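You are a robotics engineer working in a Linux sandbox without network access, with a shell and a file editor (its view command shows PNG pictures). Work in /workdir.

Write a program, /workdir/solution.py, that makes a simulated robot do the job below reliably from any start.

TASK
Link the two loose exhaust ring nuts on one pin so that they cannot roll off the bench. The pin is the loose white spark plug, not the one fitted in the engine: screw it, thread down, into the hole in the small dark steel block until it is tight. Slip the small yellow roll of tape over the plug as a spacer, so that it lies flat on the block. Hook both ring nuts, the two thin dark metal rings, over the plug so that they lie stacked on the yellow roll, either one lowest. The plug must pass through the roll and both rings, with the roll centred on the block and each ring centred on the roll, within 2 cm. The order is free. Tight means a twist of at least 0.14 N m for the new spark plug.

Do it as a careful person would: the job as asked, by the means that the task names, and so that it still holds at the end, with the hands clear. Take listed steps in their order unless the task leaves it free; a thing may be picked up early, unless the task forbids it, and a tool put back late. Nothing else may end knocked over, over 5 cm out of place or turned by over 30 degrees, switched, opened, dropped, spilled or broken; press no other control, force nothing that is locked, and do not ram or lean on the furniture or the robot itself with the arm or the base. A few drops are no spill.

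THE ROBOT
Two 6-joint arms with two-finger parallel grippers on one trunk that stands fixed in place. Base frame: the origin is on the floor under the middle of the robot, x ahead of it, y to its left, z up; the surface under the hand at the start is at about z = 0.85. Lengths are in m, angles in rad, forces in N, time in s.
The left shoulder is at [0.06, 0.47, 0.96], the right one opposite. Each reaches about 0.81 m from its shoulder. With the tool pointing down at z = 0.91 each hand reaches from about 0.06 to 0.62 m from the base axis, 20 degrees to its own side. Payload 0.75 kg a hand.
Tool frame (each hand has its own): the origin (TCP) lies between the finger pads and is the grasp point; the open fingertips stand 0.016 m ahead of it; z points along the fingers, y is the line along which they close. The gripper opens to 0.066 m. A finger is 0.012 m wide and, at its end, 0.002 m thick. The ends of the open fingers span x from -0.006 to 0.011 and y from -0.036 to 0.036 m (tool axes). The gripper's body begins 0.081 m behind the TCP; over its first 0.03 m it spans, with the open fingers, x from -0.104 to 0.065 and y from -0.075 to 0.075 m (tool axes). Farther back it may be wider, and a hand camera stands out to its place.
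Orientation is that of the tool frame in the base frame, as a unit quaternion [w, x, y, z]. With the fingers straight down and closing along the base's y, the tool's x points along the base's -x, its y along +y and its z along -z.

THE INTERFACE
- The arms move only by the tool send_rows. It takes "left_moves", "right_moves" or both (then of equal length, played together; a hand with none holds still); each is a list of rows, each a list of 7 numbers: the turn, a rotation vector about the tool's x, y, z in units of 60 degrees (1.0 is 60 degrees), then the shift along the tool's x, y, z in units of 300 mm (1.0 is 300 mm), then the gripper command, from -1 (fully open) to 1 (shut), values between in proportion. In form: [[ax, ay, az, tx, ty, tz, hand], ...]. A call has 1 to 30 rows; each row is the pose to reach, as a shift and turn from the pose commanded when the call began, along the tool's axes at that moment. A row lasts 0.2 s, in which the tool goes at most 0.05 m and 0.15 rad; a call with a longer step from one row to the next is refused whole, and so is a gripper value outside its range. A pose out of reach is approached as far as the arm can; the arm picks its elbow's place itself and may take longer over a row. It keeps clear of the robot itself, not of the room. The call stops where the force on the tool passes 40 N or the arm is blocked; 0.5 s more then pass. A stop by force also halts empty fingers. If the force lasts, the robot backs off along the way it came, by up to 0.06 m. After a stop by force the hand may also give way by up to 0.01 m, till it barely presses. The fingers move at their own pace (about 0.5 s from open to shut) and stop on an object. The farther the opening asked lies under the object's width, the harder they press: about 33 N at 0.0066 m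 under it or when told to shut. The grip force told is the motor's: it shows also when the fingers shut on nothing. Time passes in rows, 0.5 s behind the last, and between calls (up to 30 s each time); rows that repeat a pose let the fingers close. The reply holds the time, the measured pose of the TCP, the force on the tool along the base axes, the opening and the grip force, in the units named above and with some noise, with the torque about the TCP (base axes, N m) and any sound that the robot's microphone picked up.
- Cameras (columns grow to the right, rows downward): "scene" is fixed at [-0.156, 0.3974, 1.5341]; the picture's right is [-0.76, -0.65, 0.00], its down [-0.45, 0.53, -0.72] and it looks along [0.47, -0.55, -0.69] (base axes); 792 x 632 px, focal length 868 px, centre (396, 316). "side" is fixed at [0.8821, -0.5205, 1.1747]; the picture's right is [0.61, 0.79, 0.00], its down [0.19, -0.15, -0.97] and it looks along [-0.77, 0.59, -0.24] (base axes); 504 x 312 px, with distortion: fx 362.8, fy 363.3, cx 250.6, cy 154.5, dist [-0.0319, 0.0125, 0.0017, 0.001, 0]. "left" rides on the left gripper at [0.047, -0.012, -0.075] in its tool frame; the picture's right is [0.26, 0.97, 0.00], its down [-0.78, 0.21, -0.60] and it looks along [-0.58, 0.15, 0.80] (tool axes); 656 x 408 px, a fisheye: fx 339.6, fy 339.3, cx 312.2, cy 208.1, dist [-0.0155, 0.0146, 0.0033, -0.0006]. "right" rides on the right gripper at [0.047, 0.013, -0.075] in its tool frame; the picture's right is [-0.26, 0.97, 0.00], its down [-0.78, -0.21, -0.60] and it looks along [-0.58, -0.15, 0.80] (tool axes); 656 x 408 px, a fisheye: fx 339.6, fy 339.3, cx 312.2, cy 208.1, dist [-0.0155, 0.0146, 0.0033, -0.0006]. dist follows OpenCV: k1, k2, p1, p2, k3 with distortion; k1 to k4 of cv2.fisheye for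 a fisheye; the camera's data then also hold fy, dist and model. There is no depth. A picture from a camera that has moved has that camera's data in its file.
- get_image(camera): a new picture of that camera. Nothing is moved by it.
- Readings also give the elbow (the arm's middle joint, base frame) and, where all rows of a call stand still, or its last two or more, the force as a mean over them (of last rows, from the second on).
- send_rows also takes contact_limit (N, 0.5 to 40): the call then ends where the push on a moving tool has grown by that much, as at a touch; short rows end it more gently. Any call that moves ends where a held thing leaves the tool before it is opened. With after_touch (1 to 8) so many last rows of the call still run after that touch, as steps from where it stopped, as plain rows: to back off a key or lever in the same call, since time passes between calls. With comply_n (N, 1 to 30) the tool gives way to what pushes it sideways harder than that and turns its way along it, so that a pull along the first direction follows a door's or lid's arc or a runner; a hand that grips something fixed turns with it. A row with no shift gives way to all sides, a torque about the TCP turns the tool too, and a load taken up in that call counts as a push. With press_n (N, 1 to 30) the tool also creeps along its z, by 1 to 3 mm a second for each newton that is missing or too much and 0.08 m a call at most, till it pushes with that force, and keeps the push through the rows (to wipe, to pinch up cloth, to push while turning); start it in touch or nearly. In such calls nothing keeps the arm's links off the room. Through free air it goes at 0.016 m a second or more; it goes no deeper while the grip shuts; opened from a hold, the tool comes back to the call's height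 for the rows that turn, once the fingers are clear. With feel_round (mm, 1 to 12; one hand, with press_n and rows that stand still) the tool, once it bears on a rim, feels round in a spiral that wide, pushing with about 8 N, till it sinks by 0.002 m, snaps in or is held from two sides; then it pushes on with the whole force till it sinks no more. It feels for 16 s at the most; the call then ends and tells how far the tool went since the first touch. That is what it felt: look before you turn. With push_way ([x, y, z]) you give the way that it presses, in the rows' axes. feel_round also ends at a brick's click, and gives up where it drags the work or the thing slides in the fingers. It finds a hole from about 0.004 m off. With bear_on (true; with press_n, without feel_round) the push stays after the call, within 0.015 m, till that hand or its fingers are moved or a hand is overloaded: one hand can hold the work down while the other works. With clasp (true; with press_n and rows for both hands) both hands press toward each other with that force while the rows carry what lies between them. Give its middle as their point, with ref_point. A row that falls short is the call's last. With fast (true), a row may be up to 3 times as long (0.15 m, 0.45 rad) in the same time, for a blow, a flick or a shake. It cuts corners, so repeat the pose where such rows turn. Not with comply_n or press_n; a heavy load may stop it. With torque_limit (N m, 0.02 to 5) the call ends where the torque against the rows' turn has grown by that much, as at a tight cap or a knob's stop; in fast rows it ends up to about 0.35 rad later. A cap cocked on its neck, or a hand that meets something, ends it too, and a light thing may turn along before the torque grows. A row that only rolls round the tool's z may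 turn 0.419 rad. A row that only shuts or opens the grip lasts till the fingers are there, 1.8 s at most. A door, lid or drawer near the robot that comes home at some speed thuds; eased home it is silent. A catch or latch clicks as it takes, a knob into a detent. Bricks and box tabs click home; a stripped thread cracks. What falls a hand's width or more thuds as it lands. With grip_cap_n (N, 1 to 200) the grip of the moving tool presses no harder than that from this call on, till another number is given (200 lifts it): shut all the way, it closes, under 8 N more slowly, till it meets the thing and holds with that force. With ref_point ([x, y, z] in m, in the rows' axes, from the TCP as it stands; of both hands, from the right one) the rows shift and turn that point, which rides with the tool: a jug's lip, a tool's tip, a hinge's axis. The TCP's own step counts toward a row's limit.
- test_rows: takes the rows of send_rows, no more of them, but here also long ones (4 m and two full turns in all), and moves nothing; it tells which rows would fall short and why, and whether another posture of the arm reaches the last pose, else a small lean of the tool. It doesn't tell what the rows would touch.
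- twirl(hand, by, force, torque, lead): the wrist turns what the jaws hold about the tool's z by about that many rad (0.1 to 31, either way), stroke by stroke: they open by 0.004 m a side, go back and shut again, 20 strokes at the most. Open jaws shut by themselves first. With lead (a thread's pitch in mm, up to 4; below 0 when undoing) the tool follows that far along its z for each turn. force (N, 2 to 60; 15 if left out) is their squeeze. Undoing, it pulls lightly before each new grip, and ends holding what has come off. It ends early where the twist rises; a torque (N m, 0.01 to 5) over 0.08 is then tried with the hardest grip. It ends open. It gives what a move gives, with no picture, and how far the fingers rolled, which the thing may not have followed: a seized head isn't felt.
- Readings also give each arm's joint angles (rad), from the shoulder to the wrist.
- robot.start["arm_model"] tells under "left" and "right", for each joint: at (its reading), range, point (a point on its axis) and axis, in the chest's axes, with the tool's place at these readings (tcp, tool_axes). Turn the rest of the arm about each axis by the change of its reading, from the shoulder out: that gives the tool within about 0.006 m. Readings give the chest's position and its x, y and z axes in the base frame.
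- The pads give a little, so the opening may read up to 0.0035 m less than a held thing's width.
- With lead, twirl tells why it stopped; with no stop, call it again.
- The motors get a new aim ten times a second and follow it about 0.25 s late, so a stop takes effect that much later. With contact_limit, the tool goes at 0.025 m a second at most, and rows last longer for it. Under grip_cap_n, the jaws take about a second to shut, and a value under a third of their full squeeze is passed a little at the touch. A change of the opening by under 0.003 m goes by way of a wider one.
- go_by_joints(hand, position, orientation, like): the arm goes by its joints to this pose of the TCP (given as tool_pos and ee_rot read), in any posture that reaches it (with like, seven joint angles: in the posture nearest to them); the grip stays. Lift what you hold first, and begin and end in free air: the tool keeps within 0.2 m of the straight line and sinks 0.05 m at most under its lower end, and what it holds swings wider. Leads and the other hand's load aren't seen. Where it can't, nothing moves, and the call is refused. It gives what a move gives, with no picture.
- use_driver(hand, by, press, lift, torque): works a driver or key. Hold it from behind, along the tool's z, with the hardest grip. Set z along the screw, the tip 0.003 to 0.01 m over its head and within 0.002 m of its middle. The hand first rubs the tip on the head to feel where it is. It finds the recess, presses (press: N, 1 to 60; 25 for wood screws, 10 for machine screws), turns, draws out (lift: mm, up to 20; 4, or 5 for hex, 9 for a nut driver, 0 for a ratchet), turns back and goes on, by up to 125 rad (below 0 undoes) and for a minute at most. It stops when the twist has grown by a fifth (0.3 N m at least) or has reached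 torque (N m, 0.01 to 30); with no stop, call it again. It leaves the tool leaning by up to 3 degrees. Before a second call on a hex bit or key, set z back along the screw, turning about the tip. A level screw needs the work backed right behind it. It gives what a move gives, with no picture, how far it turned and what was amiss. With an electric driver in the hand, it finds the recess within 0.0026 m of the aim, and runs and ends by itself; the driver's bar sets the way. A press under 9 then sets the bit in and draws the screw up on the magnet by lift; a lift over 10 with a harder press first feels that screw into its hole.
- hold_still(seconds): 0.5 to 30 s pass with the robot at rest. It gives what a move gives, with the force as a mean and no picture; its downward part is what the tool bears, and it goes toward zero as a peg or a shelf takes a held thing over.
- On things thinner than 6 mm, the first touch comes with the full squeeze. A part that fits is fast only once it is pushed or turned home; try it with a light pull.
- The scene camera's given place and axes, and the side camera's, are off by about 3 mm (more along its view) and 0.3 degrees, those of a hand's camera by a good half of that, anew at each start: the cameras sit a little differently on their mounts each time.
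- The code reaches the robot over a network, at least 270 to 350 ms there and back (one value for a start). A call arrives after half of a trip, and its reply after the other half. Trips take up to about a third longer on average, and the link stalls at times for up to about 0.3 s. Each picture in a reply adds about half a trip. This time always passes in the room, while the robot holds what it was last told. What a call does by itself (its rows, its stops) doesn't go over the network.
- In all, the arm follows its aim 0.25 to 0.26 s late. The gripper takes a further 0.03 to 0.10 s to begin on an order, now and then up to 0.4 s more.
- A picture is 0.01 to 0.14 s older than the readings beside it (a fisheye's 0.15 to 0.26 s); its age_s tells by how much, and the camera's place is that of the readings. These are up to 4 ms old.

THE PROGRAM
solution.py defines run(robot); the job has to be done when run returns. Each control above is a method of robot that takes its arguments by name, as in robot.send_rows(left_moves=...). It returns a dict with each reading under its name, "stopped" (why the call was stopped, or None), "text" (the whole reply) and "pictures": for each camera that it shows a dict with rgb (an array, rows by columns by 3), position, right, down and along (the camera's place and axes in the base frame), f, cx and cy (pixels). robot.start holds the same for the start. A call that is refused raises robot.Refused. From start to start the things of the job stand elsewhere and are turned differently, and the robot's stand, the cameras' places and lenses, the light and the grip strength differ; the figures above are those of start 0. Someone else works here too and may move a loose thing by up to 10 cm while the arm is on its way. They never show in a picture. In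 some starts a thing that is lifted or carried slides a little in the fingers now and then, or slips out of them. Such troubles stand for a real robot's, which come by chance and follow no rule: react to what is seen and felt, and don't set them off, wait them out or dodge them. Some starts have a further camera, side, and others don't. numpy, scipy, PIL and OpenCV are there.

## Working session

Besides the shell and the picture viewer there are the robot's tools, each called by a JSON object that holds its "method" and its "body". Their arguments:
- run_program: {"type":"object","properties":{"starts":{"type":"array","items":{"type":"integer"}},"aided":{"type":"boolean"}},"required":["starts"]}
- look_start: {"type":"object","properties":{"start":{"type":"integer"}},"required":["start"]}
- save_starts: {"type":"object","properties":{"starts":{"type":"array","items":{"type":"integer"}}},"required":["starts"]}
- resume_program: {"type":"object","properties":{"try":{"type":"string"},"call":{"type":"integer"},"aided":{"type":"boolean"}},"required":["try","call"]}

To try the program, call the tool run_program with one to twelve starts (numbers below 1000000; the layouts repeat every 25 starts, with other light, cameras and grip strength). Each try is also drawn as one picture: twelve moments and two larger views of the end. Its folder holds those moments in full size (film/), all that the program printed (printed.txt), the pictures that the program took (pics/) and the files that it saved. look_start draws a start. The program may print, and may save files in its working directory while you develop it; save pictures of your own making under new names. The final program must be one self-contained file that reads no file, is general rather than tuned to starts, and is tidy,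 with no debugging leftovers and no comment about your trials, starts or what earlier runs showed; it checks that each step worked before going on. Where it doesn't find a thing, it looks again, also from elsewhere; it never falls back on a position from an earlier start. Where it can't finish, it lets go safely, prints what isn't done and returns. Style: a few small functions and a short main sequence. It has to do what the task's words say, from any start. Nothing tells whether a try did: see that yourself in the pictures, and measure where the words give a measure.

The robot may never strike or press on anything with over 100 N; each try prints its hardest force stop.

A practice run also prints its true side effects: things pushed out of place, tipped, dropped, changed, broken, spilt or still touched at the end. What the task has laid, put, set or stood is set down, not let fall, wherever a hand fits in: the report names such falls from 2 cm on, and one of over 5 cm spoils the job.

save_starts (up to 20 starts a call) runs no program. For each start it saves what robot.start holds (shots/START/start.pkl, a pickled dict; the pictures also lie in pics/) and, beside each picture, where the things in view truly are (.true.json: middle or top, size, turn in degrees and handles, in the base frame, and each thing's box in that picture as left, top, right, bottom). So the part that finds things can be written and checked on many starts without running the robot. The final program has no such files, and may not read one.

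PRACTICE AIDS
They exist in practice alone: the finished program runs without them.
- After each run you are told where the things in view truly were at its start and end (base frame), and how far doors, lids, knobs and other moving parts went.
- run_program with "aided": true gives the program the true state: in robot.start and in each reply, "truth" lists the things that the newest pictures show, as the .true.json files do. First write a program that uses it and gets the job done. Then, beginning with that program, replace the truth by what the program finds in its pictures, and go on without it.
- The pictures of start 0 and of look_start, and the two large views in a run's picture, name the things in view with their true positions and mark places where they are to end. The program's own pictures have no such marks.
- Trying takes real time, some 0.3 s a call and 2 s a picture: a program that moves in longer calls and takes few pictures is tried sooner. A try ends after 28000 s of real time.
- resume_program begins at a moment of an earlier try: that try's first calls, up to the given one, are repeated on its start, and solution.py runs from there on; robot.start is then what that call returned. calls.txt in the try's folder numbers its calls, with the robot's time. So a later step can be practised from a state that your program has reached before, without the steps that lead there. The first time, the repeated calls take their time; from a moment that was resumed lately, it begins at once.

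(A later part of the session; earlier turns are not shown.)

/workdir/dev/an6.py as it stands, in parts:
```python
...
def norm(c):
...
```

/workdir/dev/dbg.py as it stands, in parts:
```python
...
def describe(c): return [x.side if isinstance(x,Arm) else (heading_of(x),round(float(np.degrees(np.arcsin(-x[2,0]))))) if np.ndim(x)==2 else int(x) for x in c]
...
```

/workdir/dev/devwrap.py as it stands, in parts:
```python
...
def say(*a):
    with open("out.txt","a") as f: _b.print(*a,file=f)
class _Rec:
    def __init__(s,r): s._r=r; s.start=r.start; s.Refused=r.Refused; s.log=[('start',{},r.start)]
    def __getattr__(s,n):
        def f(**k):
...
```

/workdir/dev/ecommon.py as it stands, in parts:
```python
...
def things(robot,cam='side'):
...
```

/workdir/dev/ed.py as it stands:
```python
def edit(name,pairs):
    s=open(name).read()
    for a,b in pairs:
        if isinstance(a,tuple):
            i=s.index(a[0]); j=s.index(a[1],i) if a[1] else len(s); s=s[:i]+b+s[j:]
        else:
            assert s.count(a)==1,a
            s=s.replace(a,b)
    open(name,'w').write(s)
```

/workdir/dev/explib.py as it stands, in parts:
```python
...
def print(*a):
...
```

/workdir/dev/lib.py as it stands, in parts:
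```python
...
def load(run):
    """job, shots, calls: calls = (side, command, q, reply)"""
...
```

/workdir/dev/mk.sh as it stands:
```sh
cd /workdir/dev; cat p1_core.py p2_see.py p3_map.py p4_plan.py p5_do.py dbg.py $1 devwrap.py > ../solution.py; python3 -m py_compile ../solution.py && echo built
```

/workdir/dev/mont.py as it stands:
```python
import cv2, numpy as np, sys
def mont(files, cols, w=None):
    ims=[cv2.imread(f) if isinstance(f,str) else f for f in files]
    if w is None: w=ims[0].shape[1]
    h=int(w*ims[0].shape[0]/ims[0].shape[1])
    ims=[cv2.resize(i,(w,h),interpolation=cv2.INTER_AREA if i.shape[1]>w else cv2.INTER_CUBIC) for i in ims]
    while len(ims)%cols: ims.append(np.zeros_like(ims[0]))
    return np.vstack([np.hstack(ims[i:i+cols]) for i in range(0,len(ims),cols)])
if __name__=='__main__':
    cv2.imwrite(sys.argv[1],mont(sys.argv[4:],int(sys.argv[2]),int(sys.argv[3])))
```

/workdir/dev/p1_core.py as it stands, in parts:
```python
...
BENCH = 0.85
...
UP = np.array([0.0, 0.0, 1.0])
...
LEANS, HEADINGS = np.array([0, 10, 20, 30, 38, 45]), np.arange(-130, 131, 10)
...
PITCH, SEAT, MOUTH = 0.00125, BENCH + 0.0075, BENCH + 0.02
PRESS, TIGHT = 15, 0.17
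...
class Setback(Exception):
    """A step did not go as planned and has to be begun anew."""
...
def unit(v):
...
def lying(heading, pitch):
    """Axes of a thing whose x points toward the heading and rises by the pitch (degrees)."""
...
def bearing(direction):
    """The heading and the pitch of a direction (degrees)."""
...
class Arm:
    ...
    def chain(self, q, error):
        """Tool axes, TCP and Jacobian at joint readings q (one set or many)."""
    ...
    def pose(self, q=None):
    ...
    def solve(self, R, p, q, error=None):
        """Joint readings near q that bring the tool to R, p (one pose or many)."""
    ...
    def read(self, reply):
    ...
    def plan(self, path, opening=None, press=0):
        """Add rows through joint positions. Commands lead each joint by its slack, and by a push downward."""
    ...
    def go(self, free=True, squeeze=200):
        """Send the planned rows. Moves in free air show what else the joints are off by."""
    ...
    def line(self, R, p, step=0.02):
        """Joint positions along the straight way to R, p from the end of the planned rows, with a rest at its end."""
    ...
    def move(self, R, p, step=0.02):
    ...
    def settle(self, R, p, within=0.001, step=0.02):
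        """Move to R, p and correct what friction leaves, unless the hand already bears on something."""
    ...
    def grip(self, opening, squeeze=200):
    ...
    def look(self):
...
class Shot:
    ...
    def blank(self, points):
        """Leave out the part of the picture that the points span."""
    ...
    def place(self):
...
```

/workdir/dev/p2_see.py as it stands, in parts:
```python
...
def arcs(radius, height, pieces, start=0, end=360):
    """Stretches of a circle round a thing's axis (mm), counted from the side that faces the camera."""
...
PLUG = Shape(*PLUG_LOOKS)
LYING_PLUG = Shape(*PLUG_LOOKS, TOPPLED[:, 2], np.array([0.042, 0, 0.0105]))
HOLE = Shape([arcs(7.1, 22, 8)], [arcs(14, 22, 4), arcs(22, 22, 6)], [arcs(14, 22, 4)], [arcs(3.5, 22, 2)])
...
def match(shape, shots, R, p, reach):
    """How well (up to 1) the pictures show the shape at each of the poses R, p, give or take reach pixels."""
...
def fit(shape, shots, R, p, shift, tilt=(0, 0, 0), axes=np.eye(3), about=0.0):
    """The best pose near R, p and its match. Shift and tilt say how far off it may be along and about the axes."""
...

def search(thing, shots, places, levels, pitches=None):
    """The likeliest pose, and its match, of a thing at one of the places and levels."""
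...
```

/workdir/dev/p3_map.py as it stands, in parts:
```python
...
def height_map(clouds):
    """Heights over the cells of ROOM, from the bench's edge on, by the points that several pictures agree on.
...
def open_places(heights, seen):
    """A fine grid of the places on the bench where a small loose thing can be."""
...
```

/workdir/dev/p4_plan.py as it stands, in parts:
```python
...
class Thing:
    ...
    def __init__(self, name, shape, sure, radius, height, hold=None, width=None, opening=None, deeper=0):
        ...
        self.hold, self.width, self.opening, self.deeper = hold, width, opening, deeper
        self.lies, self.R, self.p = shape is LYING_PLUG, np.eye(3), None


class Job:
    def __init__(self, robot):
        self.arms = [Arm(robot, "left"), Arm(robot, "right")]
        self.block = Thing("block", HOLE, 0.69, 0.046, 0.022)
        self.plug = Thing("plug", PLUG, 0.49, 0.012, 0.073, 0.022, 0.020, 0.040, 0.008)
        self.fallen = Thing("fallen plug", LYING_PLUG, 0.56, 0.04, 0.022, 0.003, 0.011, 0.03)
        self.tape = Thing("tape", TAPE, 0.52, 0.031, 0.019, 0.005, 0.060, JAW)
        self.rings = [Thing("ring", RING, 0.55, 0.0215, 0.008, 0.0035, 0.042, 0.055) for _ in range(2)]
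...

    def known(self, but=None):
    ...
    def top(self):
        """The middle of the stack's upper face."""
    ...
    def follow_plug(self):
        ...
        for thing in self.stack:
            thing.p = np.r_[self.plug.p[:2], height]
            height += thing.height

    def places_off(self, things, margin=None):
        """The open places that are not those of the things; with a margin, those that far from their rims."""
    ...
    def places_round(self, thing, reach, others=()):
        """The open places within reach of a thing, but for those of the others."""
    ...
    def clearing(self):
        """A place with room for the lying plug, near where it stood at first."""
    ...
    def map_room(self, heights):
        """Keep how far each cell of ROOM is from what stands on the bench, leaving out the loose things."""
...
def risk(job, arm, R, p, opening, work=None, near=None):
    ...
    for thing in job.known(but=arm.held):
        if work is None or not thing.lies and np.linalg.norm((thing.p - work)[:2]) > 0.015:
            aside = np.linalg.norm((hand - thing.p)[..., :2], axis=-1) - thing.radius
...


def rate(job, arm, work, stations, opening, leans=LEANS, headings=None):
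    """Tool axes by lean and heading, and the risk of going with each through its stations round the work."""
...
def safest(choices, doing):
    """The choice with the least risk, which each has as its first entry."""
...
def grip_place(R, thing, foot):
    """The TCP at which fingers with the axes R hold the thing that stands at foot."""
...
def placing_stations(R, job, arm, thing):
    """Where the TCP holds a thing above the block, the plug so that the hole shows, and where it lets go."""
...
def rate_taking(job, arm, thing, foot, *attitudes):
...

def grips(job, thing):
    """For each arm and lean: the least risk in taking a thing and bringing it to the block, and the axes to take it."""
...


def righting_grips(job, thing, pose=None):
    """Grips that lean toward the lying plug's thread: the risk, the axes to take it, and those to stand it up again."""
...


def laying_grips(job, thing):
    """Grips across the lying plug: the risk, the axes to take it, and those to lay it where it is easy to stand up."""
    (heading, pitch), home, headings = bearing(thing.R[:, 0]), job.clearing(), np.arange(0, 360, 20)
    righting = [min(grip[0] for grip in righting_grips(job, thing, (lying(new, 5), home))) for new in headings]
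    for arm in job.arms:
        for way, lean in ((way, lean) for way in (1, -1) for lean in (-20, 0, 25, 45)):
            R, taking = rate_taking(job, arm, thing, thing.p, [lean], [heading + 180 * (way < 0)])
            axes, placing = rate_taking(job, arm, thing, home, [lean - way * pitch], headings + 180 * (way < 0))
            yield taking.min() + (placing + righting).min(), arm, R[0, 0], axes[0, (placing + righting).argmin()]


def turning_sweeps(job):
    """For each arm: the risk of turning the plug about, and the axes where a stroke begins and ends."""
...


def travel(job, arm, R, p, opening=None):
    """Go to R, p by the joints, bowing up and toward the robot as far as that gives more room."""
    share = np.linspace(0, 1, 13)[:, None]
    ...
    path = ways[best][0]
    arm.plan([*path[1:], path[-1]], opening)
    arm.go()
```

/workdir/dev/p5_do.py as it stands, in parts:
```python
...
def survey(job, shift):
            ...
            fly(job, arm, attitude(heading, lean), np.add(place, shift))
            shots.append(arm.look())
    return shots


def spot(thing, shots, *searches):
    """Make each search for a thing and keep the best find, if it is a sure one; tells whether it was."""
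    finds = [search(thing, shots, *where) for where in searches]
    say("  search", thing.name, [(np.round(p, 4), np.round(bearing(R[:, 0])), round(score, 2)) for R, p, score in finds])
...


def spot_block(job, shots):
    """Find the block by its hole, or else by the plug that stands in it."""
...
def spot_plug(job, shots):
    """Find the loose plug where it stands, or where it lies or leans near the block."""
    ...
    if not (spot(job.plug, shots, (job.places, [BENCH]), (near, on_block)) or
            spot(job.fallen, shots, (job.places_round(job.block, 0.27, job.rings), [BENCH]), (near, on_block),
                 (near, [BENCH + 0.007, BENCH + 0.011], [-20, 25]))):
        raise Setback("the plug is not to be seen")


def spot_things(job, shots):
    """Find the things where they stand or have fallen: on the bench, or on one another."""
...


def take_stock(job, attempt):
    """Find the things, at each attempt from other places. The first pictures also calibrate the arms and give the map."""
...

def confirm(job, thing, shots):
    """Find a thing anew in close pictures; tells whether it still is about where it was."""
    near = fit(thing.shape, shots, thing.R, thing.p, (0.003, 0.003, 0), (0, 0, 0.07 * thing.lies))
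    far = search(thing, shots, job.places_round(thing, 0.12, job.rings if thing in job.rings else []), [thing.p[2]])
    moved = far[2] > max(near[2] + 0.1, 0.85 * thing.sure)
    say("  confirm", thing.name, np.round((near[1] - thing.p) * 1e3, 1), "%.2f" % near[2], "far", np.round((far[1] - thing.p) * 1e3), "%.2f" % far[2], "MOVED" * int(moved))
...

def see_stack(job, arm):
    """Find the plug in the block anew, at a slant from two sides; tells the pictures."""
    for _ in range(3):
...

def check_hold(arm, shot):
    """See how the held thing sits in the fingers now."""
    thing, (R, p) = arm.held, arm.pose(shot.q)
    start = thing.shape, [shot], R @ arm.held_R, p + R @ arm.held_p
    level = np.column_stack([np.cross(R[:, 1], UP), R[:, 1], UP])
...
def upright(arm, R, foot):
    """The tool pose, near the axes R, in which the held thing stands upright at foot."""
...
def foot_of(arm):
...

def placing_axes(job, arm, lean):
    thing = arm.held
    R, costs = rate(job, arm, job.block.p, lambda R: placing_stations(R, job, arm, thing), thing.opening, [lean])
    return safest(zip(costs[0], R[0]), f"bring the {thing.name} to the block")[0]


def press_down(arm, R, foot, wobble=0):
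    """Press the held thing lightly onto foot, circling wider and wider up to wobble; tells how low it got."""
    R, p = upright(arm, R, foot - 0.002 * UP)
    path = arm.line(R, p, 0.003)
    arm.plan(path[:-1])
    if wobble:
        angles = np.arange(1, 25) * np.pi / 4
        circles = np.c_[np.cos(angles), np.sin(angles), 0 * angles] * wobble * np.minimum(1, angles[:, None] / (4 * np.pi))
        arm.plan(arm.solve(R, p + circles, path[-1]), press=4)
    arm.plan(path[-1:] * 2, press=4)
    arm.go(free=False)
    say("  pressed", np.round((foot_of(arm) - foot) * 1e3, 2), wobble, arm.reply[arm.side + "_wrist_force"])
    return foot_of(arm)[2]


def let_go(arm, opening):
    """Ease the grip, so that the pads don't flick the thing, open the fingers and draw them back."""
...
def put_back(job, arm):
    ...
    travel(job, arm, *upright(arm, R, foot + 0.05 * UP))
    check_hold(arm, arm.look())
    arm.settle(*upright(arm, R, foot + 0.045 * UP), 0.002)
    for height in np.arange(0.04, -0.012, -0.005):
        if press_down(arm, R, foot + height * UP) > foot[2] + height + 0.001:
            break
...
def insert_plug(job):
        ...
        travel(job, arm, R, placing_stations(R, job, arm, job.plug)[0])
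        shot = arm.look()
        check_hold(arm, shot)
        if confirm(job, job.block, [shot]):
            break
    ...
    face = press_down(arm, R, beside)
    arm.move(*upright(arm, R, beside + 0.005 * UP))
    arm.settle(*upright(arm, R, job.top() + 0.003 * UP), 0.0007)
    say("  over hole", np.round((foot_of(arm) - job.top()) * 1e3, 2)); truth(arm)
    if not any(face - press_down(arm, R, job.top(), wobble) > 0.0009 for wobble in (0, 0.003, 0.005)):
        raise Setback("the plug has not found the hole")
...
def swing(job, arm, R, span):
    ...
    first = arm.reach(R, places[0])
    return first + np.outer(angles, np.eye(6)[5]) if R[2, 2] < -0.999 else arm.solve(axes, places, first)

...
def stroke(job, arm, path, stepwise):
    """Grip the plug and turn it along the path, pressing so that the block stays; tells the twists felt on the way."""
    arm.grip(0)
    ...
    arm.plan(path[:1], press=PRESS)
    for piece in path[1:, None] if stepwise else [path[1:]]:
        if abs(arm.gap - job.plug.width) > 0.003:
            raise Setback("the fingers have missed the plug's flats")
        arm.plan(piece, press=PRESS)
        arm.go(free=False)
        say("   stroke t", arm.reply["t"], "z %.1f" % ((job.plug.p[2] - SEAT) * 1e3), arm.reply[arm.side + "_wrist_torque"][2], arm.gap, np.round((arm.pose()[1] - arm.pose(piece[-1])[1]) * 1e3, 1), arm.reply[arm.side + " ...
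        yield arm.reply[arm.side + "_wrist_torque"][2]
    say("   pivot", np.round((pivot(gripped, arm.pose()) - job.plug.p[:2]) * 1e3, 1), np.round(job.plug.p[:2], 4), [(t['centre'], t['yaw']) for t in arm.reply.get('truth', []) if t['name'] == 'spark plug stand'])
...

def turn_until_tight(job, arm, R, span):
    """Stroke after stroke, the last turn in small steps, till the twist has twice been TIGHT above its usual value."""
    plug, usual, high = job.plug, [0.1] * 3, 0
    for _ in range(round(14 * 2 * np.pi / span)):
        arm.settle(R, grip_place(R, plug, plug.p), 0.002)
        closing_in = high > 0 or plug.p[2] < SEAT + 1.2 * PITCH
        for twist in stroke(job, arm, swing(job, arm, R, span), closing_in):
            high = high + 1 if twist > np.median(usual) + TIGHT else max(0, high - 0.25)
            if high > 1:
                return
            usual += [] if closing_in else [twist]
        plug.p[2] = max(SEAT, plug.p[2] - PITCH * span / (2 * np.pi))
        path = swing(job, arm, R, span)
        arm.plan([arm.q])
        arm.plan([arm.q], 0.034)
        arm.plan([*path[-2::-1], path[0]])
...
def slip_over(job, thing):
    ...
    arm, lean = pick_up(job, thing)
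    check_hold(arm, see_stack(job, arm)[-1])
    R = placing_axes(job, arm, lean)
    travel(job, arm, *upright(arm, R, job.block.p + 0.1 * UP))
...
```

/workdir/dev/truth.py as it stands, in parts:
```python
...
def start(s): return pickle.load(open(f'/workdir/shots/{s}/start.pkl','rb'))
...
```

View /tmp/a.png

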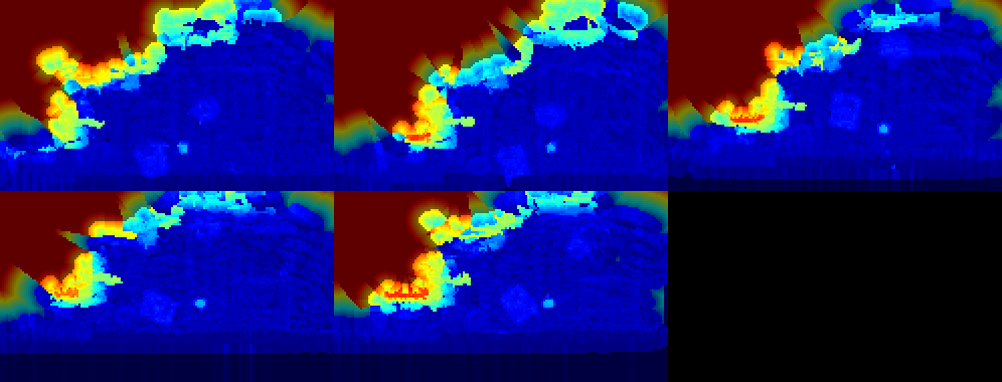

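```bash
cd /workdir/runs; cat > /tmp/tw.py <<'E'
import re,glob,numpy as np
for d in sorted(glob.glob('019*')+glob.glob('021*')):
    import os
    txt=''.join(open(f).read() for f in (d+'/out.txt',d+'/printed.txt') if os.path.exists(f))
    ch=re.findall(r'choice turn the plug cost \S+ (\[.*\])',txt)
    S=re.findall(r'stroke t (\S+) z (\S+) (\S+)',txt)
    if not S: continue
    G=[]
    for t,z,tw in S:
        if G and abs(float(t)-G[-1][0])<2.5: G[-1][0]=float(t); G[-1][2].append(float(tw))
        else: G.append([float(t),z,[float(tw)]])
    ends=[g[2][0] for g in G if len(g[2])==1]
    print(d,ch[:1],'ends',np.round(np.percentile(ends,[0,25,50,75,100]),2) if ends else None,'first',ends[:3])
    for g in [g for g in G if len(g[2])>1][-6:]: print('     ',g[1],g[2])
E
python3 /tmp/tw.py
```

```text
019_start0 ["['right', (81, 30), (21, 30)]"] ends [0.08 0.11 0.12 0.14 0.19] first [0.12, 0.11, 0.1]
      1.0 [0.02, -0.06, 0.07, 0.12]
      0.8 [0.02, -0.04, 0.12, 0.09]
      0.6 [0.01, -0.04, 0.07, 0.18]
      0.4 [0.03, -0.04, 0.1, 0.17]
      0.2 [0.17, 0.01]
      0.0 [0.28, 0.45]
019_start20 ["['right', (110, 38), (-10, 38)]"] ends [0.08 0.1  0.12 0.13 0.17] first [0.09, 0.12, 0.14]
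      1.3 [0.1, 0.17, 0.13, 0.09, 0.04, 0.13, 0.11, 0.12]
      0.8 [0.15, 0.14, 0.1, 0.06, 0.1, 0.14, 0.15, 0.28]
      0.4 [0.33, 0.39]
019_start6 ["['left', (35, 45), (-25, 45)]"] ends [0.05 0.08 0.11 0.12 0.16] first [0.13, 0.1, 0.15]
      1.3 [0.14, 0.06, 0.2, 0.14, 0.08, 0.13, 0.09, 0.07]
      0.8 [0.12, 0.03, 0.15, 0.14, 0.13, 0.08, 0.08, 0.07]
      0.4 [0.18, 0.14, 0.13, 0.14, 0.09, 0.09, 0.14, 0.15]
      0.0 [0.23, 0.38, 0.33]
021_start51 ["['left', (-1, 0), (-121, 0)]"] ends [-0.46 -0.15 -0.12 -0.08 -0.06] first [-0.34, -0.34, -0.46]
021_start55 ["['right', (122, 0), (2, 0)]"] ends [0.01 0.06 0.08 0.1  0.12] first [0.1, 0.07, 0.01]
      1.3 [0.1, 0.15, 0.09, 0.04, 0.16, 0.06, 0.07, 0.05]
      0.8 [0.13, 0.09, 0.08, 0.06, 0.03, 0.05, 0.09, -0.01]
      0.4 [0.01, 0.03, 0.08, 0.0, 0.05, 0.02, 0.26, 0.26]
021_start69 ["['right', (109, 30), (-11, 30)]"] ends [0.14 0.18 0.21 0.22 0.28] first [0.22, 0.23, 0.23]
      1.3 [0.11, 0.1, 0.01, -0.1, 0.11, 0.15, 0.19, 0.18]
      0.8 [0.1, 0.06, 0.01, -0.05, 0.09, 0.15, 0.22, 0.16]
      0.4 [0.07, 0.12, 0.0, -0.06, 0.12, 0.15, 0.17, 0.29]
      0.0 [0.31, 0.34, 0.2, 0.23, 0.37, 0.46, 0.48]
021_start71 ["['left', (-11, 20), (-71, 20)]"] ends [0.03 0.07 0.09 0.11 0.14] first [0.11, 0.1, 0.1]
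      1.0 [0.05, 0.03, -0.02, 0.07]
      0.8 [0.05, -0.02, -0.02, 0.1]
      0.6 [0.03, -0.01, 0.0, 0.09]
      0.4 [0.07, 0.07, -0.01, 0.07]
      0.2 [0.06, 0.05, -0.03, 0.2]
      0.0 [0.31, 0.35]
021_start74 ["['right', (108, 0), (-12, 0)]"] ends [0.   0.06 0.06 0.08 0.43] first [0.08, 0.07, 0.0]
      1.3 [0.06, 0.08, 0.05, 0.1, 0.1, 0.1, 0.09, 0.08]
      0.8 [0.07, 0.04, 0.04, 0.06, 0.11, 0.04, 0.04, 0.04]
      0.4 [0.06, 0.08, 0.08, 0.07, 0.0, 0.05, 0.11, 0.28]
```

```bash
cd /workdir/dev; cat > e8.py <<'E'
from ed import edit
edit('p2_see.py',[
(("def search(",None),'''def search(shape, shots, places, levels, pitches=()):
    """The likeliest pose, and its match, of a shape at one of the places and levels: upright, or at one of the pitches."""
    feet = np.vstack([np.c_[places, np.full(len(places), level)] for level in levels])
    turns = [lying(heading, pitch) for heading in range(0, 360, 8 if shape is LYING_PLUG else 24) for pitch in pitches] or [np.eye(3)]
    shift, tilt = (0.0015, 0.0015, 0.001 * (len(levels) > 1)), np.array([0, 0.07, 0.07]) * bool(pitches)
    parts, found = np.array_split(feet, len(feet) // 600 + 1), []
    scores = np.array([np.concatenate([match(shape, shots, R, part, 3) for part in parts]) for R in turns])
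    for _ in range(5):
        k, i = np.unravel_index(scores.argmax(), scores.shape)
        found.append(fit(shape, shots, turns[k], feet[i], shift, tilt, turns[k]))
        scores[:, np.linalg.norm(feet - feet[i], axis=1) < 0.008] = -1
    return max(found, key=lambda f: f[2])
'''),
])
edit('p4_plan.py',[
('''        self.lies, self.R, self.p = shape is LYING_PLUG, np.eye(3), None
''','''        self.R, self.p = np.eye(3), None

    def askew(self):
        """Whether it lies or leans so that the fingers can close on it along one line only."""
        return self.shape is LYING_PLUG or self.R[2, 2] < 0.98
'''),
("            thing.p = np.r_[self.plug.p[:2], height]","            thing.R, thing.p = np.eye(3), np.r_[self.plug.p[:2], height]"),
("not thing.lies and np.linalg","not thing.askew() and np.linalg"),
(("def grips(job","def righting_grips"),'''def takings(job, arm, thing):
    """Ways to take a thing: the risk, the tool's axes, and its lean once the thing is level."""
    if not thing.askew():
        R, costs = rate_taking(job, arm, thing, thing.p)
        return [(costs[k].min(), R[k, costs[k].argmin()], lean) for k, lean in enumerate(LEANS)]
    (heading, pitch), leans = bearing(thing.R[:, 0]), np.array([-20, 0, 15, 30, 45])
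    R, costs = rate_taking(job, arm, thing, thing.p, leans, [heading, heading + 180])
    return zip(costs.ravel(), R.reshape(-1, 3, 3), np.add.outer(leans, [-pitch, pitch]).ravel())


def grips(job, thing):
    """For each arm and way to take a thing: the risk up to the block, the axes to take it, and the lean to put it down."""
    for arm in job.arms:
        for cost, R, lean in takings(job, arm, thing):
            yield cost + rate_placing(job, arm, thing, lean)[1].min(), arm, R, lean


'''),
("def takings(",'''def rate_placing(job, arm, thing, lean):
    return rate(job, arm, job.block.p, lambda R: placing_stations(R, job, arm, thing), thing.opening, [lean])


def takings('''),
(("def laying_grips","def turning_sweeps"),'''def laying_grips(job, thing):
    """Grips across the lying plug: the risk, the axes to take it, and those to lay it where it is easy to stand up."""
    home, headings = job.clearing(), np.arange(0, 360, 20)
    righting = [min(grip[0] for grip in righting_grips(job, thing, (lying(new, 5), home))) for new in headings]
    for arm in job.arms:
        for cost, R, lean in takings(job, arm, thing):
            axes, placing = rate_taking(job, arm, thing, home, [lean], headings + 180 * (R[:, 1] @ thing.R[:, 1] < 0))
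            yield cost + (placing + righting).min(), arm, R, axes[0, (placing + righting).argmin()]


'''),
('''    """Go to R, p by the joints, bowing up and toward the robot as far as that gives more room."""''',
 '''    """Go to R, p by the joints, bowing up and toward the robot for more room; back again if something is in the way."""'''),
('''    arm.plan([*path[1:], path[-1]], opening)
    arm.go()''','''    arm.plan([*path[1:], path[-1]], opening)
    try:
        arm.go()
    except Setback:
        if arm.reply["stopped"]:
            arm.plan(path[max(0, np.linalg.norm(path - arm.q, axis=1).argmin() - 1)::-1])
            arm.go()
        raise
'''),
])
edit('p5_do.py',[
("search(thing, shots, *where)","search(thing.shape, shots, *where)"),
("job.rings), [BENCH]), (near, on_block),\n","job.rings), [BENCH], [5]), (near, on_block, [5]),\n"),
(("def spot_things","def take_stock"),'''def spot_hoop(job, thing, shots):
    """Find the tape or a ring: flat on the bench, or fallen onto or against another thing."""
    if not spot(thing, shots, (job.places_off(job.known()), [BENCH])):
        near = np.unique(np.vstack([job.places_round(other, other.radius + 0.035, [job.block]) for other in job.known()]), axis=0)
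        flat = near, [BENCH + other.height for other in (job.block, job.tape, job.rings[0])]
        spot(thing, shots, flat, *((near, BENCH + thing.radius * np.sin(np.radians([pitch - 4, pitch + 4])), [pitch]) for pitch in (16, 32, 48)))


def spot_things(job, shots):
    for thing in job.things[1:]:
        thing.p = None
    spot_block(job, shots)
    for thing in (job.tape, *job.rings):
        if thing not in job.stack:
            spot_hoop(job, thing, shots)
    if not job.inserted:
        spot_plug(job, shots)


'''),
(("    near = fit(thing.shape, shots, thing.R","    moved = far"),'''    pitches = [bearing(thing.R[:, 0])[1]] * int(thing.askew())
    near = fit(thing.shape, shots, thing.R, thing.p, (0.003, 0.003, 0), (0, 0, 0.07 * len(pitches)))
    far = search(thing.shape, shots, job.places_round(thing, 0.12, job.rings if thing in job.rings else []), [thing.p[2]], pitches)
'''),
('''            shots.append(arm.look())
        stayed''','''            shots.append(glance(arm))
        stayed'''),
(("def check_hold","    start = thing.shape"),'''def glance(arm):
    """Take a picture, see in it how a held thing sits in the fingers now, and leave that thing out of it."""
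    shot = arm.look()
    if arm.held:
        check_hold(arm, shot)
        R, p = arm.pose(shot.q)
        rims = np.vstack([arcs(arm.held.radius + 0.001, height, 4) for height in (0, arm.held.height)]).reshape(-1, 3)
        shot.blank(p + (arm.held_p + rims @ arm.held_R.T) @ R.T)
    return shot


def check_hold(arm, shot):
    thing, (R, p) = arm.held, arm.pose(shot.q)
'''),
(("def placing_axes","def let_go"),'''def placing_axes(job, arm, lean):
    R, costs = rate_placing(job, arm, arm.held, lean)
    return safest(zip(costs[0], R[0]), f"bring the {arm.held.name} to the block")[0]


def press_down(arm, R, foot, press, wobble=0):
    """Press the held thing onto foot, circling wider and wider up to wobble; tells how far above foot it stays."""
    R, p = upright(arm, R, foot - 0.002 * UP)
    path = arm.line(R, p, 0.003)
    arm.plan(path[:-1])
    if wobble:
        angles = np.arange(1, 25) * np.pi / 4
        circles = np.c_[np.cos(angles), np.sin(angles), 0 * angles] * wobble * np.minimum(1, angles[:, None] / (4 * np.pi))
        arm.plan(arm.solve(R, p + circles, path[-1]), press=press)
    arm.plan(path[-1:] * 2, press=press)
    arm.go(free=False)
    say("  pressed", np.round((foot_of(arm) - foot) * 1e3, 2), wobble, arm.reply[arm.side + "_wrist_force"])
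    return foot_of(arm)[2] - foot[2]


'''),
("    check_hold(arm, arm.look())\n    arm.settle(*upright(arm, R, foot + 0.045","    glance(arm)\n    arm.settle(*upright(arm, R, foot + 0.045"),
("press_down(arm, R, foot + height * UP) > foot[2] + height + 0.001:","press_down(arm, R, foot + height * UP, 4) > 0.001:"),
(("        shot = arm.look()\n        check_hold(arm, shot)\n        if confirm(job, job.block",'''    arm.move(*upright(arm, R, beside + 0.005'''),'''        if confirm(job, job.block, [glance(arm)]):
            break
    else:
        raise Setback("the block keeps moving")
    beside = job.top() + 0.018 * unit((foot_of(arm) - job.top()) * [1, 1, 0])
    arm.settle(*upright(arm, R, beside + 0.005 * UP), 0.002)
    for _ in range(2):
        arm.held_p -= press_down(arm, R, beside, 7) * arm.pose()[0][2]
'''),
("any(face - press_down(arm, R, job.top(), wobble) > 0.0009 for wobble in (0, 0.003, 0.005))","any(press_down(arm, R, job.top(), 7, wobble) < -0.0009 for wobble in (0, 0.003, 0.005))"),
('''    return first + np.outer(angles, np.eye(6)[5]) if R[2, 2] < -0.999 else arm.solve(axes, places, first)''',
 '''    clockwise = -np.sign(arm.chain(first, arm.error)[2][2]) * np.eye(6)[5]
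    return first + np.outer(angles, clockwise) if R[2, 2] < -0.999 else arm.solve(axes, places, first)'''),
(("def turn_until_tight","        plug.p[2] = max(SEAT"),'''def turn_until_tight(job, arm, R, span):
    """Stroke after stroke, the first and last ones in steps, till the twist has twice been TIGHT above that step's usual."""
    plug, usual, high = job.plug, {}, 0
    for count in range(round(14 * 2 * np.pi / span)):
        arm.settle(R, grip_place(R, plug, plug.p), 0.002)
        stepwise = count < 2 or high > 0 or plug.p[2] < SEAT + 1.2 * PITCH
        for step, twist in stroke(job, arm, swing(job, arm, R, span), stepwise):
            if twist > max(np.median(usual.get(step, 0.12)), 0.08) + TIGHT:
                high += 1
            else:
                high = max(0, high - 0.25)
                usual.setdefault(step, []).append(twist)
            if high > 1:
                return
'''),
("tells the twists felt on the way.","tells the twist at each stop."),
("    for piece in path[1:, None] if stepwise else [path[1:]]:\n","    for step in range(1, len(path)) if stepwise else [len(path) - 1]:\n"),
("        arm.plan(piece, press=PRESS)","        arm.plan(path[step if stepwise else 1:step + 1], press=PRESS)"),
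("arm.pose(piece[-1])","arm.pose(path[step])"),
('''        yield arm.reply[arm.side + "_wrist_torque"][2]''','''        yield step, arm.reply[arm.side + "_wrist_torque"][2]'''),
("    check_hold(arm, see_stack(job, arm)[-1])\n","    see_stack(job, arm)\n"),
("    check_hold(arm, arm.look())\n    arm.settle(*upright(arm, R, job.block.p + 0.088","    glance(arm)\n    arm.settle(*upright(arm, R, job.block.p + 0.088"),
])
E
python3 e8.py; grep -n "lies\b" p*.py; sh mk.sh
```

```text
p4_plan.py:14:        """Whether it lies or leans so that the fingers can close on it along one line only."""
p5_do.py:59:    """Find the loose plug where it stands, or where it lies or leans near the block."""
p5_do.py:248:    """Stand the fallen plug on a clear place. Where it lies awkwardly for that, it is first laid down there."""
p5_do.py:377:    """Add a thing to the stack, unless it has fallen onto it, and see that it lies there flat and centred."""
built
```

```bash
cd /workdir/dev; cat > an76.py <<'E'
exec(open('lib.py').read())
def surveys(shots,nl,nr):
    out=[];i=0;n=nl+nr
    while i<len(shots):
        s=shots[i:i+n]
        if len(s)==n and all(x.arm.side=='left' for x in s[:nl]) and all(x.arm.side=='right' for x in s[nl:]) and all(x.p[2]>1.03 for x in s): out.append(s); i+=n
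        else: i+=1
    return out
def get(arg):
    run,k=arg.split(':'); job,shots,calls=load(run)
    if run<'021':
        S=surveys(shots,10,11)[int(k)]; c,errs=pickle.load(open('hm/015_'+run.split('_')[1]+'.pkl','rb'))
        for a,e in zip(job.arms,errs): a.error=e
        for s in S: s.place()
    else:
        S=surveys(shots,11,14)[int(k)]; c=pickle.load(open('hm/%s.pkl'%run,'rb')) if os.path.exists('hm/%s.pkl'%run) else None
    if c is not None:
        H,seen=height_map(c); job.places=open_places(H,seen); job.map_room(H)
    T={}
    for s in S:
        for t in s.truth or []:
            if t['name'] in('new spark plug','spark plug stand','insulating tape','exhaust ring nut'): T[(t['name'],round(t['centre'][1],2))]=t
    return job,S,list(T.values())
if __name__=='__main__' and sys.argv[0]=='an76.py':
  for arg in sys.argv[1:]:
    job,S,T=get(arg); g=[t for t in T if t['name']=='new spark plug'][0]; b=[t for t in T if t['name']=='spark plug stand'][0]
    def two(shape,c,rad,levels,pitches=()):
        d=np.linalg.norm(job.places-c[:2],axis=1); out=[]
        for m in (d<rad,(d>rad)&(d<(0.27 if pitches else 9))):
            R,p,s=search(shape,S,job.places[m],levels,pitches); out.append('%.2f %s'%(s,np.round((p-c)[:2]*1e3)))
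        return out
    print(arg,'plug z',g['centre'][2],g.get('tilt'),'| hole',two(HOLE,np.array(b['centre']),0.012,[BENCH]),'| plug',two(PLUG,np.array(g['centre']),0.015,[BENCH if g['centre'][2]<0.889 else g['centre'][2]-0.0365]),'| lying',two(LYING_PLUG,np.array(g['centre']),0.02,[BENCH],[5]) if (g.get('tilt') or 0)>30 or arg.endswith('69:0') else '',flush=True)
E
(python3 an76.py 021_start71:0 021_start69:0 021_start74:0 021_start55:0 021_start51:0 021_start71:1 019_start12:0 019_start0:0 > o1.txt 2>&1 &) ; python3 an76.py 015_start0:0 015_start12:0 015_start14:0 015_start20:0 015_start6:0 015_start9:0 019_start9:0 019_start14:0 019_start20:0 2>&1 | tail; sleep 45; cat o1.txt
```

```text
015_start0:0 plug z 0.887 0 | hole ['0.83 [1. 1.]', '0.54 [-124.  354.]'] | plug ['0.61 [1. 1.]', '0.37 [-28. 404.]'] | lying 
015_start12:0 plug z 0.887 0 | hole ['0.91 [1. 4.]', '0.49 [-36. 396.]'] | plug ['0.64 [2. 4.]', '0.42 [-27. 427.]'] | lying 
015_start14:0 plug z 0.887 0 | hole ['0.87 [5. 6.]', '0.60 [-52. 377.]'] | plug ['0.63 [6. 6.]', '0.45 [-12. 407.]'] | lying 
015_start20:0 plug z 0.887 0 | hole ['0.84 [-2. -2.]', '0.62 [-102.  390.]'] | plug ['0.62 [-2. -2.]', '0.37 [-14. 480.]'] | lying 
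015_start6:0 plug z 0.887 0 | hole ['0.90 [-6. -3.]', '0.56 [-21. 390.]'] | plug ['0.61 [-5. -3.]', '0.37 [-34. 424.]'] | lying 
015_start9:0 plug z 0.887 0 | hole ['0.88 [-4.  1.]', '0.59 [-50. 396.]'] | plug ['0.63 [-4.  1.]', '0.42 [-31. 426.]'] | lying 
019_start9:0 plug z 0.867 71 | hole ['0.87 [-3.  1.]', '0.58 [-50. 396.]'] | plug ['0.30 [ -5. -17.]', '0.40 [-31. 388.]'] | lying ['0.49 [10. 13.]', '0.51 [ 7. 19.]']
019_start14:0 plug z 0.887 0 | hole ['0.83 [5. 6.]', '0.60 [-51. 376.]'] | plug ['0.63 [6. 6.]', '0.44 [-15. 401.]'] | lying 
019_start20:0 plug z 0.907 0 | hole ['0.38 [  5. -13.]', '0.59 [-106.  395.]'] | plug ['0.69 [-3. -3.]', '0.53 [-8. -1.]'] | lying 
021_start71:0 plug z 0.887 0 | hole ['0.88 [ 3. -1.]', '0.58 [ 235. -175.]'] | plug ['0.63 [ 2. -0.]', '0.37 [-26. 425.]'] | lying 
021_start69:0 plug z 0.887 0 | hole ['0.84 [3. 3.]', '0.55 [-76. 309.]'] | plug ['0.62 [4. 3.]', '0.37 [-10. 486.]'] | lying ['0.38 [  2. -20.]', '0.53 [239. -34.]']
021_start74:0 plug z 0.887 0 | hole ['0.86 [2. 6.]', '0.49 [-52. 407.]'] | plug ['0.65 [3. 7.]', '0.33 [-31. 436.]'] | lying 
021_start55:0 plug z 0.887 0 | hole ['0.93 [-0. -2.]', '0.53 [ 12. 370.]'] | plug ['0.64 [-1. -2.]', '0.41 [-24. 432.]'] | lying 
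021_start51:0 plug z 0.887 0 | hole ['0.93 [-2. -0.]', '0.61 [ -1. 392.]'] | plug ['0.62 [-2. -0.]', '0.45 [ 21. 472.]'] | lying 
021_start71:1 plug z 0.894 0 | hole ['0.40 [ 4. -3.]', '0.58 [  8. 288.]'] | plug ['0.70 [ 2. -1.]', '0.38 [  2. 265.]'] | lying 
```

```bash
cd /workdir/dev; tail -2 o1.txt; sed -i 's/Thing("block", HOLE, 0.69/Thing("block", HOLE, 0.72/; s/Thing("plug", PLUG, 0.49/Thing("plug", PLUG, 0.53/' p4_plan.py; cat > an77.py <<'E'
exec(open('an76.py').read())
for arg in sys.argv[1:]:
    job,S,T=get(arg); print(arg,[(t['name'].split()[-1],t['centre'],t.get('tilt')) for t in T])
    job.plug_home=job.plug.p[:2].copy(); t=time.time()
    if arg.startswith('021_start71'): job.tight=True
    try:
        spot_things(job,S)
        for thing,gs in((job.fallen,(righting_grips,laying_grips)),(job.tape,(grips,))):
          if thing.p is not None:
            for g in gs:
                C=sorted(g(job,thing),key=lambda c:c[0]); print(g.__name__,[(round(c[0],1),describe(c[1:])) for c in C[:3]])
    except Setback as e: print('SETBACK',e)
    print('  time %.0f'%(time.time()-t),job.inserted,flush=True)
E
(python3 an77.py 021_start71:1 019_start14:1 > o2.txt 2>&1 &) ; python3 an77.py 019_start9:0 019_start12:0 2>&1 | sed 's/array//g; s/np.float64//g' | cut -c1-330; sleep 20;  sed 's/array//g; s/np.float64//g' o2.txt | cut -c1-330
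```

```text
021_start51:0 plug z 0.887 0 | hole ['0.93 [-2. -0.]', '0.61 [ -1. 392.]'] | plug ['0.62 [-2. -0.]', '0.45 [ 21. 472.]'] | lying 
021_start71:1 plug z 0.894 0 | hole ['0.40 [ 4. -3.]', '0.58 [  8. 288.]'] | plug ['0.70 [ 2. -1.]', '0.38 [  2. 265.]'] | lying 
019_start9:0 [('stand', [0.346, -0.005, 0.861], 0), ('tape', [0.485, -0.025, 0.859], 0), ('nut', [0.286, 0.105, 0.854], 0), ('nut', [0.317, 0.19, 0.855], 0), ('plug', [0.342, -0.076, 0.867], 71)]
  search block [(([ 0.3426, -0.0037,  0.85  ]), ([0., 0.]), (0.87))]
  search tape [(([ 0.4823, -0.0237,  0.85  ]), ([0., 0.]), (0.79))]
  search ring [(([0.313 , 0.1905, 0.85  ]), ([0., 0.]), (0.85))]
  search ring [(([0.2825, 0.1044, 0.85  ]), ([0., 0.]), (0.68))]
  search plug [(([0.3113, 0.3116, 0.85  ]), ([0., 0.]), (0.4)), (([ 0.4151, -0.0181,  0.872 ]), ([0., 0.]), (0.21))]
  search fallen plug [(([ 0.3491, -0.0575,  0.8498]), ([51., -3.]), (0.51)), (([ 0.3342, -0.0747,  0.8716]), ([-109.,   16.]), (0.44)), (([ 0.3392, -0.0666,  0.8588]), ([-98., -19.]), (0.71))]
righting_grips [((6.0), ['left', (82, -25), (-75, 46)]), ((15.5), ['left', (82, -35), (-65, 36)]), ((62.4), ['left', (-98, 38), (165, -33)])]
laying_grips [((9.9), ['right', (82, 0), (-80, -19)]), ((11.0), ['right', (82, 15), (-80, -4)]), ((12.8), ['right', (82, 30), (-80, 11)])]
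grips [((1.7), ['right', (27, 30), 30]), ((2.8), ['right', (57, 38), 38]), ((4.8), ['left', (-9, 30), 30])]
  time 155 False
019_start12:0 [('stand', [0.333, -0.052, 0.861], 0), ('tape', [0.458, -0.275, 0.86], 0), ('nut', [0.305, 0.061, 0.855], 0), ('nut', [0.316, 0.14, 0.855], 0), ('plug', [0.382, -0.126, 0.86], 96)]
  search block [(([ 0.334 , -0.0481,  0.85  ]), ([0., 0.]), (0.88))]
  search tape [(([ 0.4605, -0.2703,  0.85  ]), ([0., 0.]), (0.75))]
  search ring [(([0.3175, 0.143 , 0.85  ]), ([0., 0.]), (0.86))]
  search ring [(([0.3063, 0.0643, 0.85  ]), ([0., 0.]), (0.79))]
  search plug [(([0.3106, 0.2781, 0.85  ]), ([0., 0.]), (0.4)), (([ 0.3551, -0.1238,  0.872 ]), ([0., 0.]), (0.25))]
  search fallen plug [(([ 0.3862, -0.1182,  0.85  ]), ([-130.,    4.]), (0.67)), (([ 0.3743, -0.0842,  0.872 ]), ([84., -2.]), (0.34)), (([ 0.3892, -0.1084,  0.8544]), ([ 54., -19.]), (0.51))]
righting_grips [((inf), ['left', (-130, 45), (165, -49)]), ((inf), ['left', (-130, 38), (165, -56)]), ((inf), ['left', (50, -35), (-25, 59)])]
laying_grips [((9.8), ['right', (50, -20), (0, -16)]), ((10.3), ['right', (50, 15), (0, 19)]), ((10.6), ['right', (50, 0), (0, 4)])]
grips [((0.0), ['right', (26, 0), 0]), ((0.2), ['right', (26, 10), 10]), ((0.7), ['right', (26, 20), 20])]
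  time 153 False
021_start71:1 [('stand', [0.411, 0.033, 0.861], 0), ('tape', [0.466, 0.04, 0.873], 29), ('nut', [0.402, 0.121, 0.855], 0), ('nut', [0.416, 0.19, 0.855], 0), ('plug', [0.411, 0.033, 0.894], 0)]
  search plug [(([0.4129, 0.0322, 0.8575]), ([0., 0.]), (0.7))]
  search tape [(([0.414 , 0.1855, 0.85  ]), ([0., 0.]), (0.34))]
  search tape [(([0.4617, 0.0534, 0.8583]), ([0., 0.]), (0.29)), (([0.4689, 0.04  , 0.8615]), ([161.,  28.]), (0.5)), (([0.4652, 0.0396, 0.8647]), ([169.,  29.]), (0.53)), (([0.4694, 0.0373, 0.8696]), ([169.,  43.]), (0.45))]
  search ring [(([0.4211, 0.1885, 0.85  ]), ([0., 0.]), (0.87))]
  search ring [(([0.4064, 0.1198, 0.85  ]), ([0., 0.]), (0.83))]
grips [((24.8), ['left', (169, -20), -48]), ((29.0), ['left', (-11, 30), 58]), ((33.8), ['left', (-11, 15), 43])]
  time 56 True
019_start14:1 [('stand', [0.355, 0.068, 0.861], 0), ('tape', [0.328, -0.147, 0.86], 180), ('nut', [0.328, 0.197, 0.855], 0), ('nut', [0.316, 0.24, 0.855], 0), ('plug', [0.386, -0.067, 0.86], 96)]
  search block [(([0.3606, 0.0746, 0.85  ]), ([0., 0.]), (0.83))]
  search tape [(([ 0.3357, -0.1414,  0.85  ]), ([0., 0.]), (0.67))]
  search ring [(([0.3337, 0.2023, 0.85  ]), ([0., 0.]), (0.83))]
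  search ring [(([0.3207, 0.2451, 0.85  ]), ([0., 0.]), (0.82))]
  search plug [(([0.3285, 0.3434, 0.85  ]), ([0., 0.]), (0.47)), (([0.3754, 0.005 , 0.872 ]), ([0., 0.]), (0.22))]
  search fallen plug [(([ 0.3973, -0.0621,  0.85  ]), ([173.,   5.]), (0.66)), (([0.3292, 0.1469, 0.872 ]), ([-95.,   5.]), (0.29)), (([0.322, 0.145, 0.856]), ([-49.,  25.]), (0.34))]
righting_grips [((inf), ['left', (173, 45), (179, -50)]), ((inf), ['left', (173, 38), (169, -57)]), ((inf), ['left', (-7, -35), (-1, 60)])]
laying_grips [((8.8), ['right', (-7, 0), (-40, 5)]), ((8.9), ['right', (173, 0), (0, -5)]), ((9.6), ['right', (-7, 15), (-40, 20)])]
grips [((1.6), ['right', (60, 30), 30]), ((2.2), ['right', (50, 20), 20]), ((2.3), ['left', (-66, 30), 30])]
  time 143 False
```

```bash
cd /workdir/dev; sed -i 's/Thing("tape", TAPE, 0.52/Thing("tape", TAPE, 0.48/; s/LYING_PLUG, 0.56/LYING_PLUG, 0.58/' p4_plan.py
python3 - <<'E'
s=open('devwrap.py').read()
s=s.replace("s.start=r.start; s.Refused=r.Refused; s.log=[('start',{},r.start)]","s.start=_start(r); s.Refused=r.Refused; s.log=[('start',{},s.start)]")
s=s.replace("class _Rec:","""def _start(r):
    if not globals().get('RESUME'): return r.start
    o=_pk.load(open('/workdir/runs/%s/log.pkl'%RESUME,'rb'))[0][2]; say('resume keys',list(r.start)[-8:],list(r.start.get('pictures',[])))
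    return {**o,**{k:v for k,v in r.start.items() if k not in('pictures','arm_model')}}
class _Rec:""")
open('devwrap.py','w').write(s)
E
head -5 ../runs/019_start9/calls.txt | cut -c1-200; sed -n 20,30p ../runs/019_start9/calls.txt | cut -c1-160; python3 an63.py 019_start9 0 60 2>&1| cut -c1-170 | tail -22; grep -n "" ../runs/021_start71/out.txt | sed -n 170,186p | cut -c1-170
```

```text
1 3.8 s send_rows
2 7.3 s send_rows
3 7.7 s get_image
4 9.8 s send_rows
5 11.0 s send_rows
20 35.4 s get_image
21 37.3 s send_rows
22 38.7 s send_rows
23 40.5 s send_rows
24 42.0 s send_rows
25 43.7 s send_rows
26 47.2 s send_rows
27 49.1 s send_rows
28 49.5 s get_image
29 51.3 s send_rows
30 51.7 s get_image
13.8 r tip [ 335.8 -100.5  875.3] (53, 9) cmd-q [  4 -17   3  -6  -5   9] gap 0.04 F [-0.6, -0.4, -4.6] ([0.346, -0.005], 79.0) (0.887, -90.0) 
15.1 r tip [338.5 -97.6 874.7] (53, 10) cmd-q [  4 -21   1  -6   2   9] gap 0.04 F [9.8, 13.6, -2.4] ([0.346, -0.005], 79.0) (0.887, -90.0) 
16.3 r tip [336.6 -98.7 876.5] (53, 10) cmd-q [  2 -22 -12  -4   8   6] gap 0.04 F [1.0, 1.3, -8.4] ([0.346, -0.005], 79.0) (0.887, -90.0) 
17.8 r tip [336.3 -99.5 876.7] (53, 10) cmd-q [ 3 -9 -4 -4 -2  8] gap 0.0217 F [-2.3, -4.7, -0.3] ([0.346, -0.005], 79.0) (0.887, -90.0) 
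19.9 r tip [ 329.6 -107.3  944.4] (53, 10) cmd-q [  1 -29  -6  -3   3   2] gap 0.0217 F [1.1, -0.2, -9.0] ([0.346, -0.005], 79.0) (0.955, -90.0) 
23.5 r tip [338.7  15.9 922.7] (59, 11) cmd-q [ 1 10 -5 -3  1  3] gap 0.0217 F [-11.7, -20.7, -5.1] ([0.346, -0.005], 79.0) (0.933, -84.0) 
25.7 r tip [338.2  13.8 902.7] (59, 10) cmd-q [-7 11  5  5 -2 -8] gap 0.0217 F [0.2, 3.3, 5.8] ([0.346, -0.005], 79.0) (0.913, -84.0) 
27.7 r tip [339.4  12.5 898.1] (59, 10) cmd-q [-5 21 10  1 -6 -6] gap 0.0217 F [0.5, 3.2, 12.1] ([0.346, -0.005], 79.0) (0.909, -84.0) 
29.0 r tip [339.8  12.7 903.4] (59, 10) cmd-q [ -1 -18  -2  -2  -2   0] gap 0.0217 F [-4.2, -7.8, -5.7] ([0.346, -0.005], 79.0) (0.914, -84.0) 
31.5 r tip [338.   10.3 936.1] (59, 9) cmd-q [ -3 -25 -28   0  13  -3] gap 0.0217 F [-1.1, 0.9, -9.3] ([0.346, -0.005], 79.0) (0.946, -84.0) 
35.0 r tip [340.7 -95.7 922.1] (54, 10) cmd-q [  0 -30  11  -7 -10   7] gap 0.0217 F [10.7, 16.2, 0.0] ([0.346, -0.005], 79.0) (0.932, -89.0) 
37.3 r tip [335.3 -98.2 887.6] (53, 10) cmd-q [-1 14  4 -4 -6  0] gap 0.0217 F [2.1, 2.9, 5.8] ([0.346, -0.005], 79.0) (0.898, -90.0) 
38.7 r tip [336.7 -99.4 880.3] (54, 9) cmd-q [ -4  14 -10   1   1  -2] gap 0.0217 F [-10.4, -12.7, -1.2] ([0.346, -0.005], 79.0) (0.89, -89.0) 
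40.5 r tip [338.  -97.5 876.3] (53, 10) cmd-q [-3 23  9 -3 -2  2] gap 0.0217 F [-2.6, -3.9, 10.7] ([0.346, -0.005], 79.0) (0.887, -90.0) 
42.0 r tip [338.1 -97.5 876.4] (53, 10) cmd-q [-2  1 -4 -1 -1  2] gap 0.0397 F [-3.0, -3.8, -1.5] ([0.346, -0.005], 79.0) (0.867, -47.0) 
43.7 r tip [ 332.2 -103.6  930.5] (53, 9) cmd-q [ -3 -30   0  -7  -2   4] gap 0.0397 F [0.4, 1.3, -9.5] ([0.346, -0.005], 79.0) (0.867, -47.0) 
47.2 r tip [ 195.9 -405.9 1107.9] (0, 2) cmd-q [ 28  13 -11 -14  11  27] gap 0.0657 F [8.2, 5.4, 7.0] ([0.346, -0.005], 79.0) None 
49.1 l tip [ 208.6  285.5 1105.1] (0, 0) cmd-q [  2  16 -18  -8   4  -2] gap 0.066 F [-5.1, 9.0, -8.1] ([0.346, -0.005], 79.0) None 
51.3 l tip [ 251.5  229.3 1100.2] (0, 0) cmd-q [  3  21 -15  -5   1  -3] gap 0.066 F [-6.4, 10.8, -7.5] ([0.346, -0.005], 79.0) None 
53.6 l tip [ 210.6  166.9 1087. ] (0, 0) cmd-q [ -5  19 -17   0   4  -3] gap 0.066 F [-4.4, 10.9, -5.5] ([0.346, -0.005], 79.0) (0.867, -47.0) 
55.9 l tip [ 253.5  108.4 1068. ] (0, 0) cmd-q [-5 13 -9  0  4 -3] gap 0.066 F [-8.9, 14.7, -9.8] ([0.346, -0.005], 79.0) (0.867, -47.0) 
58.2 l tip [ 212.4   48.2 1057.2] (0, 0) cmd-q [-2  9 -5  5  0 -1] gap 0.066 F [-4.7, 20.1, -10.1] ([0.346, -0.005], 79.0) (0.867, -47.0) 
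170:  choice take the tape cost 9.9 ['right', (21, 45), 45]
171:  confirm tape [2.1 0.5 0. ] 0.60 far [2. 0. 0.] 0.60 
172:  gripped t 669.8 miss [-0.2  0.4  0.7] [ 0.1 -0.  -0.3] gap 0.0597
173:  choice look at the block cost 12.3 [(144, 45), (114, 45)]
174:  confirm plug [11.7  6.   0. ] 0.35 far [49. 11.  0.] 0.47 MOVED
175:  choice look at the block cost 13.4 [(131, 45), (101, 45)]
176:  confirm plug [0.3 2.4 0. ] 0.45 far [31. -0.  0.] 0.46 
177:  hold [array([ 0.7,  0.4, -1.1]), array([ 0., -0., -0.]), np.float64(0.52)] [array([ 0.7,  0.4, -1.2]), array([ 0., -0., -0.]), np.float64(0.52)] 0.0597
178:  choice bring the tape to the block cost 7.5 [(91, 45)]
179:  hold [array([ 0.2,  0.1, -0.4]), array([-0.,  0.,  0.]), np.float64(0.52)] [array([ 0.9,  0.1, -1.4]), array([-0.,  0.,  0.]), np.float64(0.52)] 0.0597
180:      truth [('tape', [0.468, 0.041, 0.95], -40.0, 0)]
181:      truth [('tape', [0.465, 0.041, 0.882], -40.0, 0)]
182:  choice look at the block cost 13.6 [(131, 45), (101, 45)]
183:  confirm plug [0. 6. 0.] 0.46 far [30.  3.  0.] 0.46 
184:  stacked [-6.5 -0.4 -0.3] 0.19 next level 0.19
185:SETBACK the tape does not lie on the stack
186:  travel left bow 4 risk 23.4
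```

```bash
cd /workdir/dev; echo "CACHE=False; RESUME='019_start9'" > x.py; sh mk.sh x.py
```

```text
built
```

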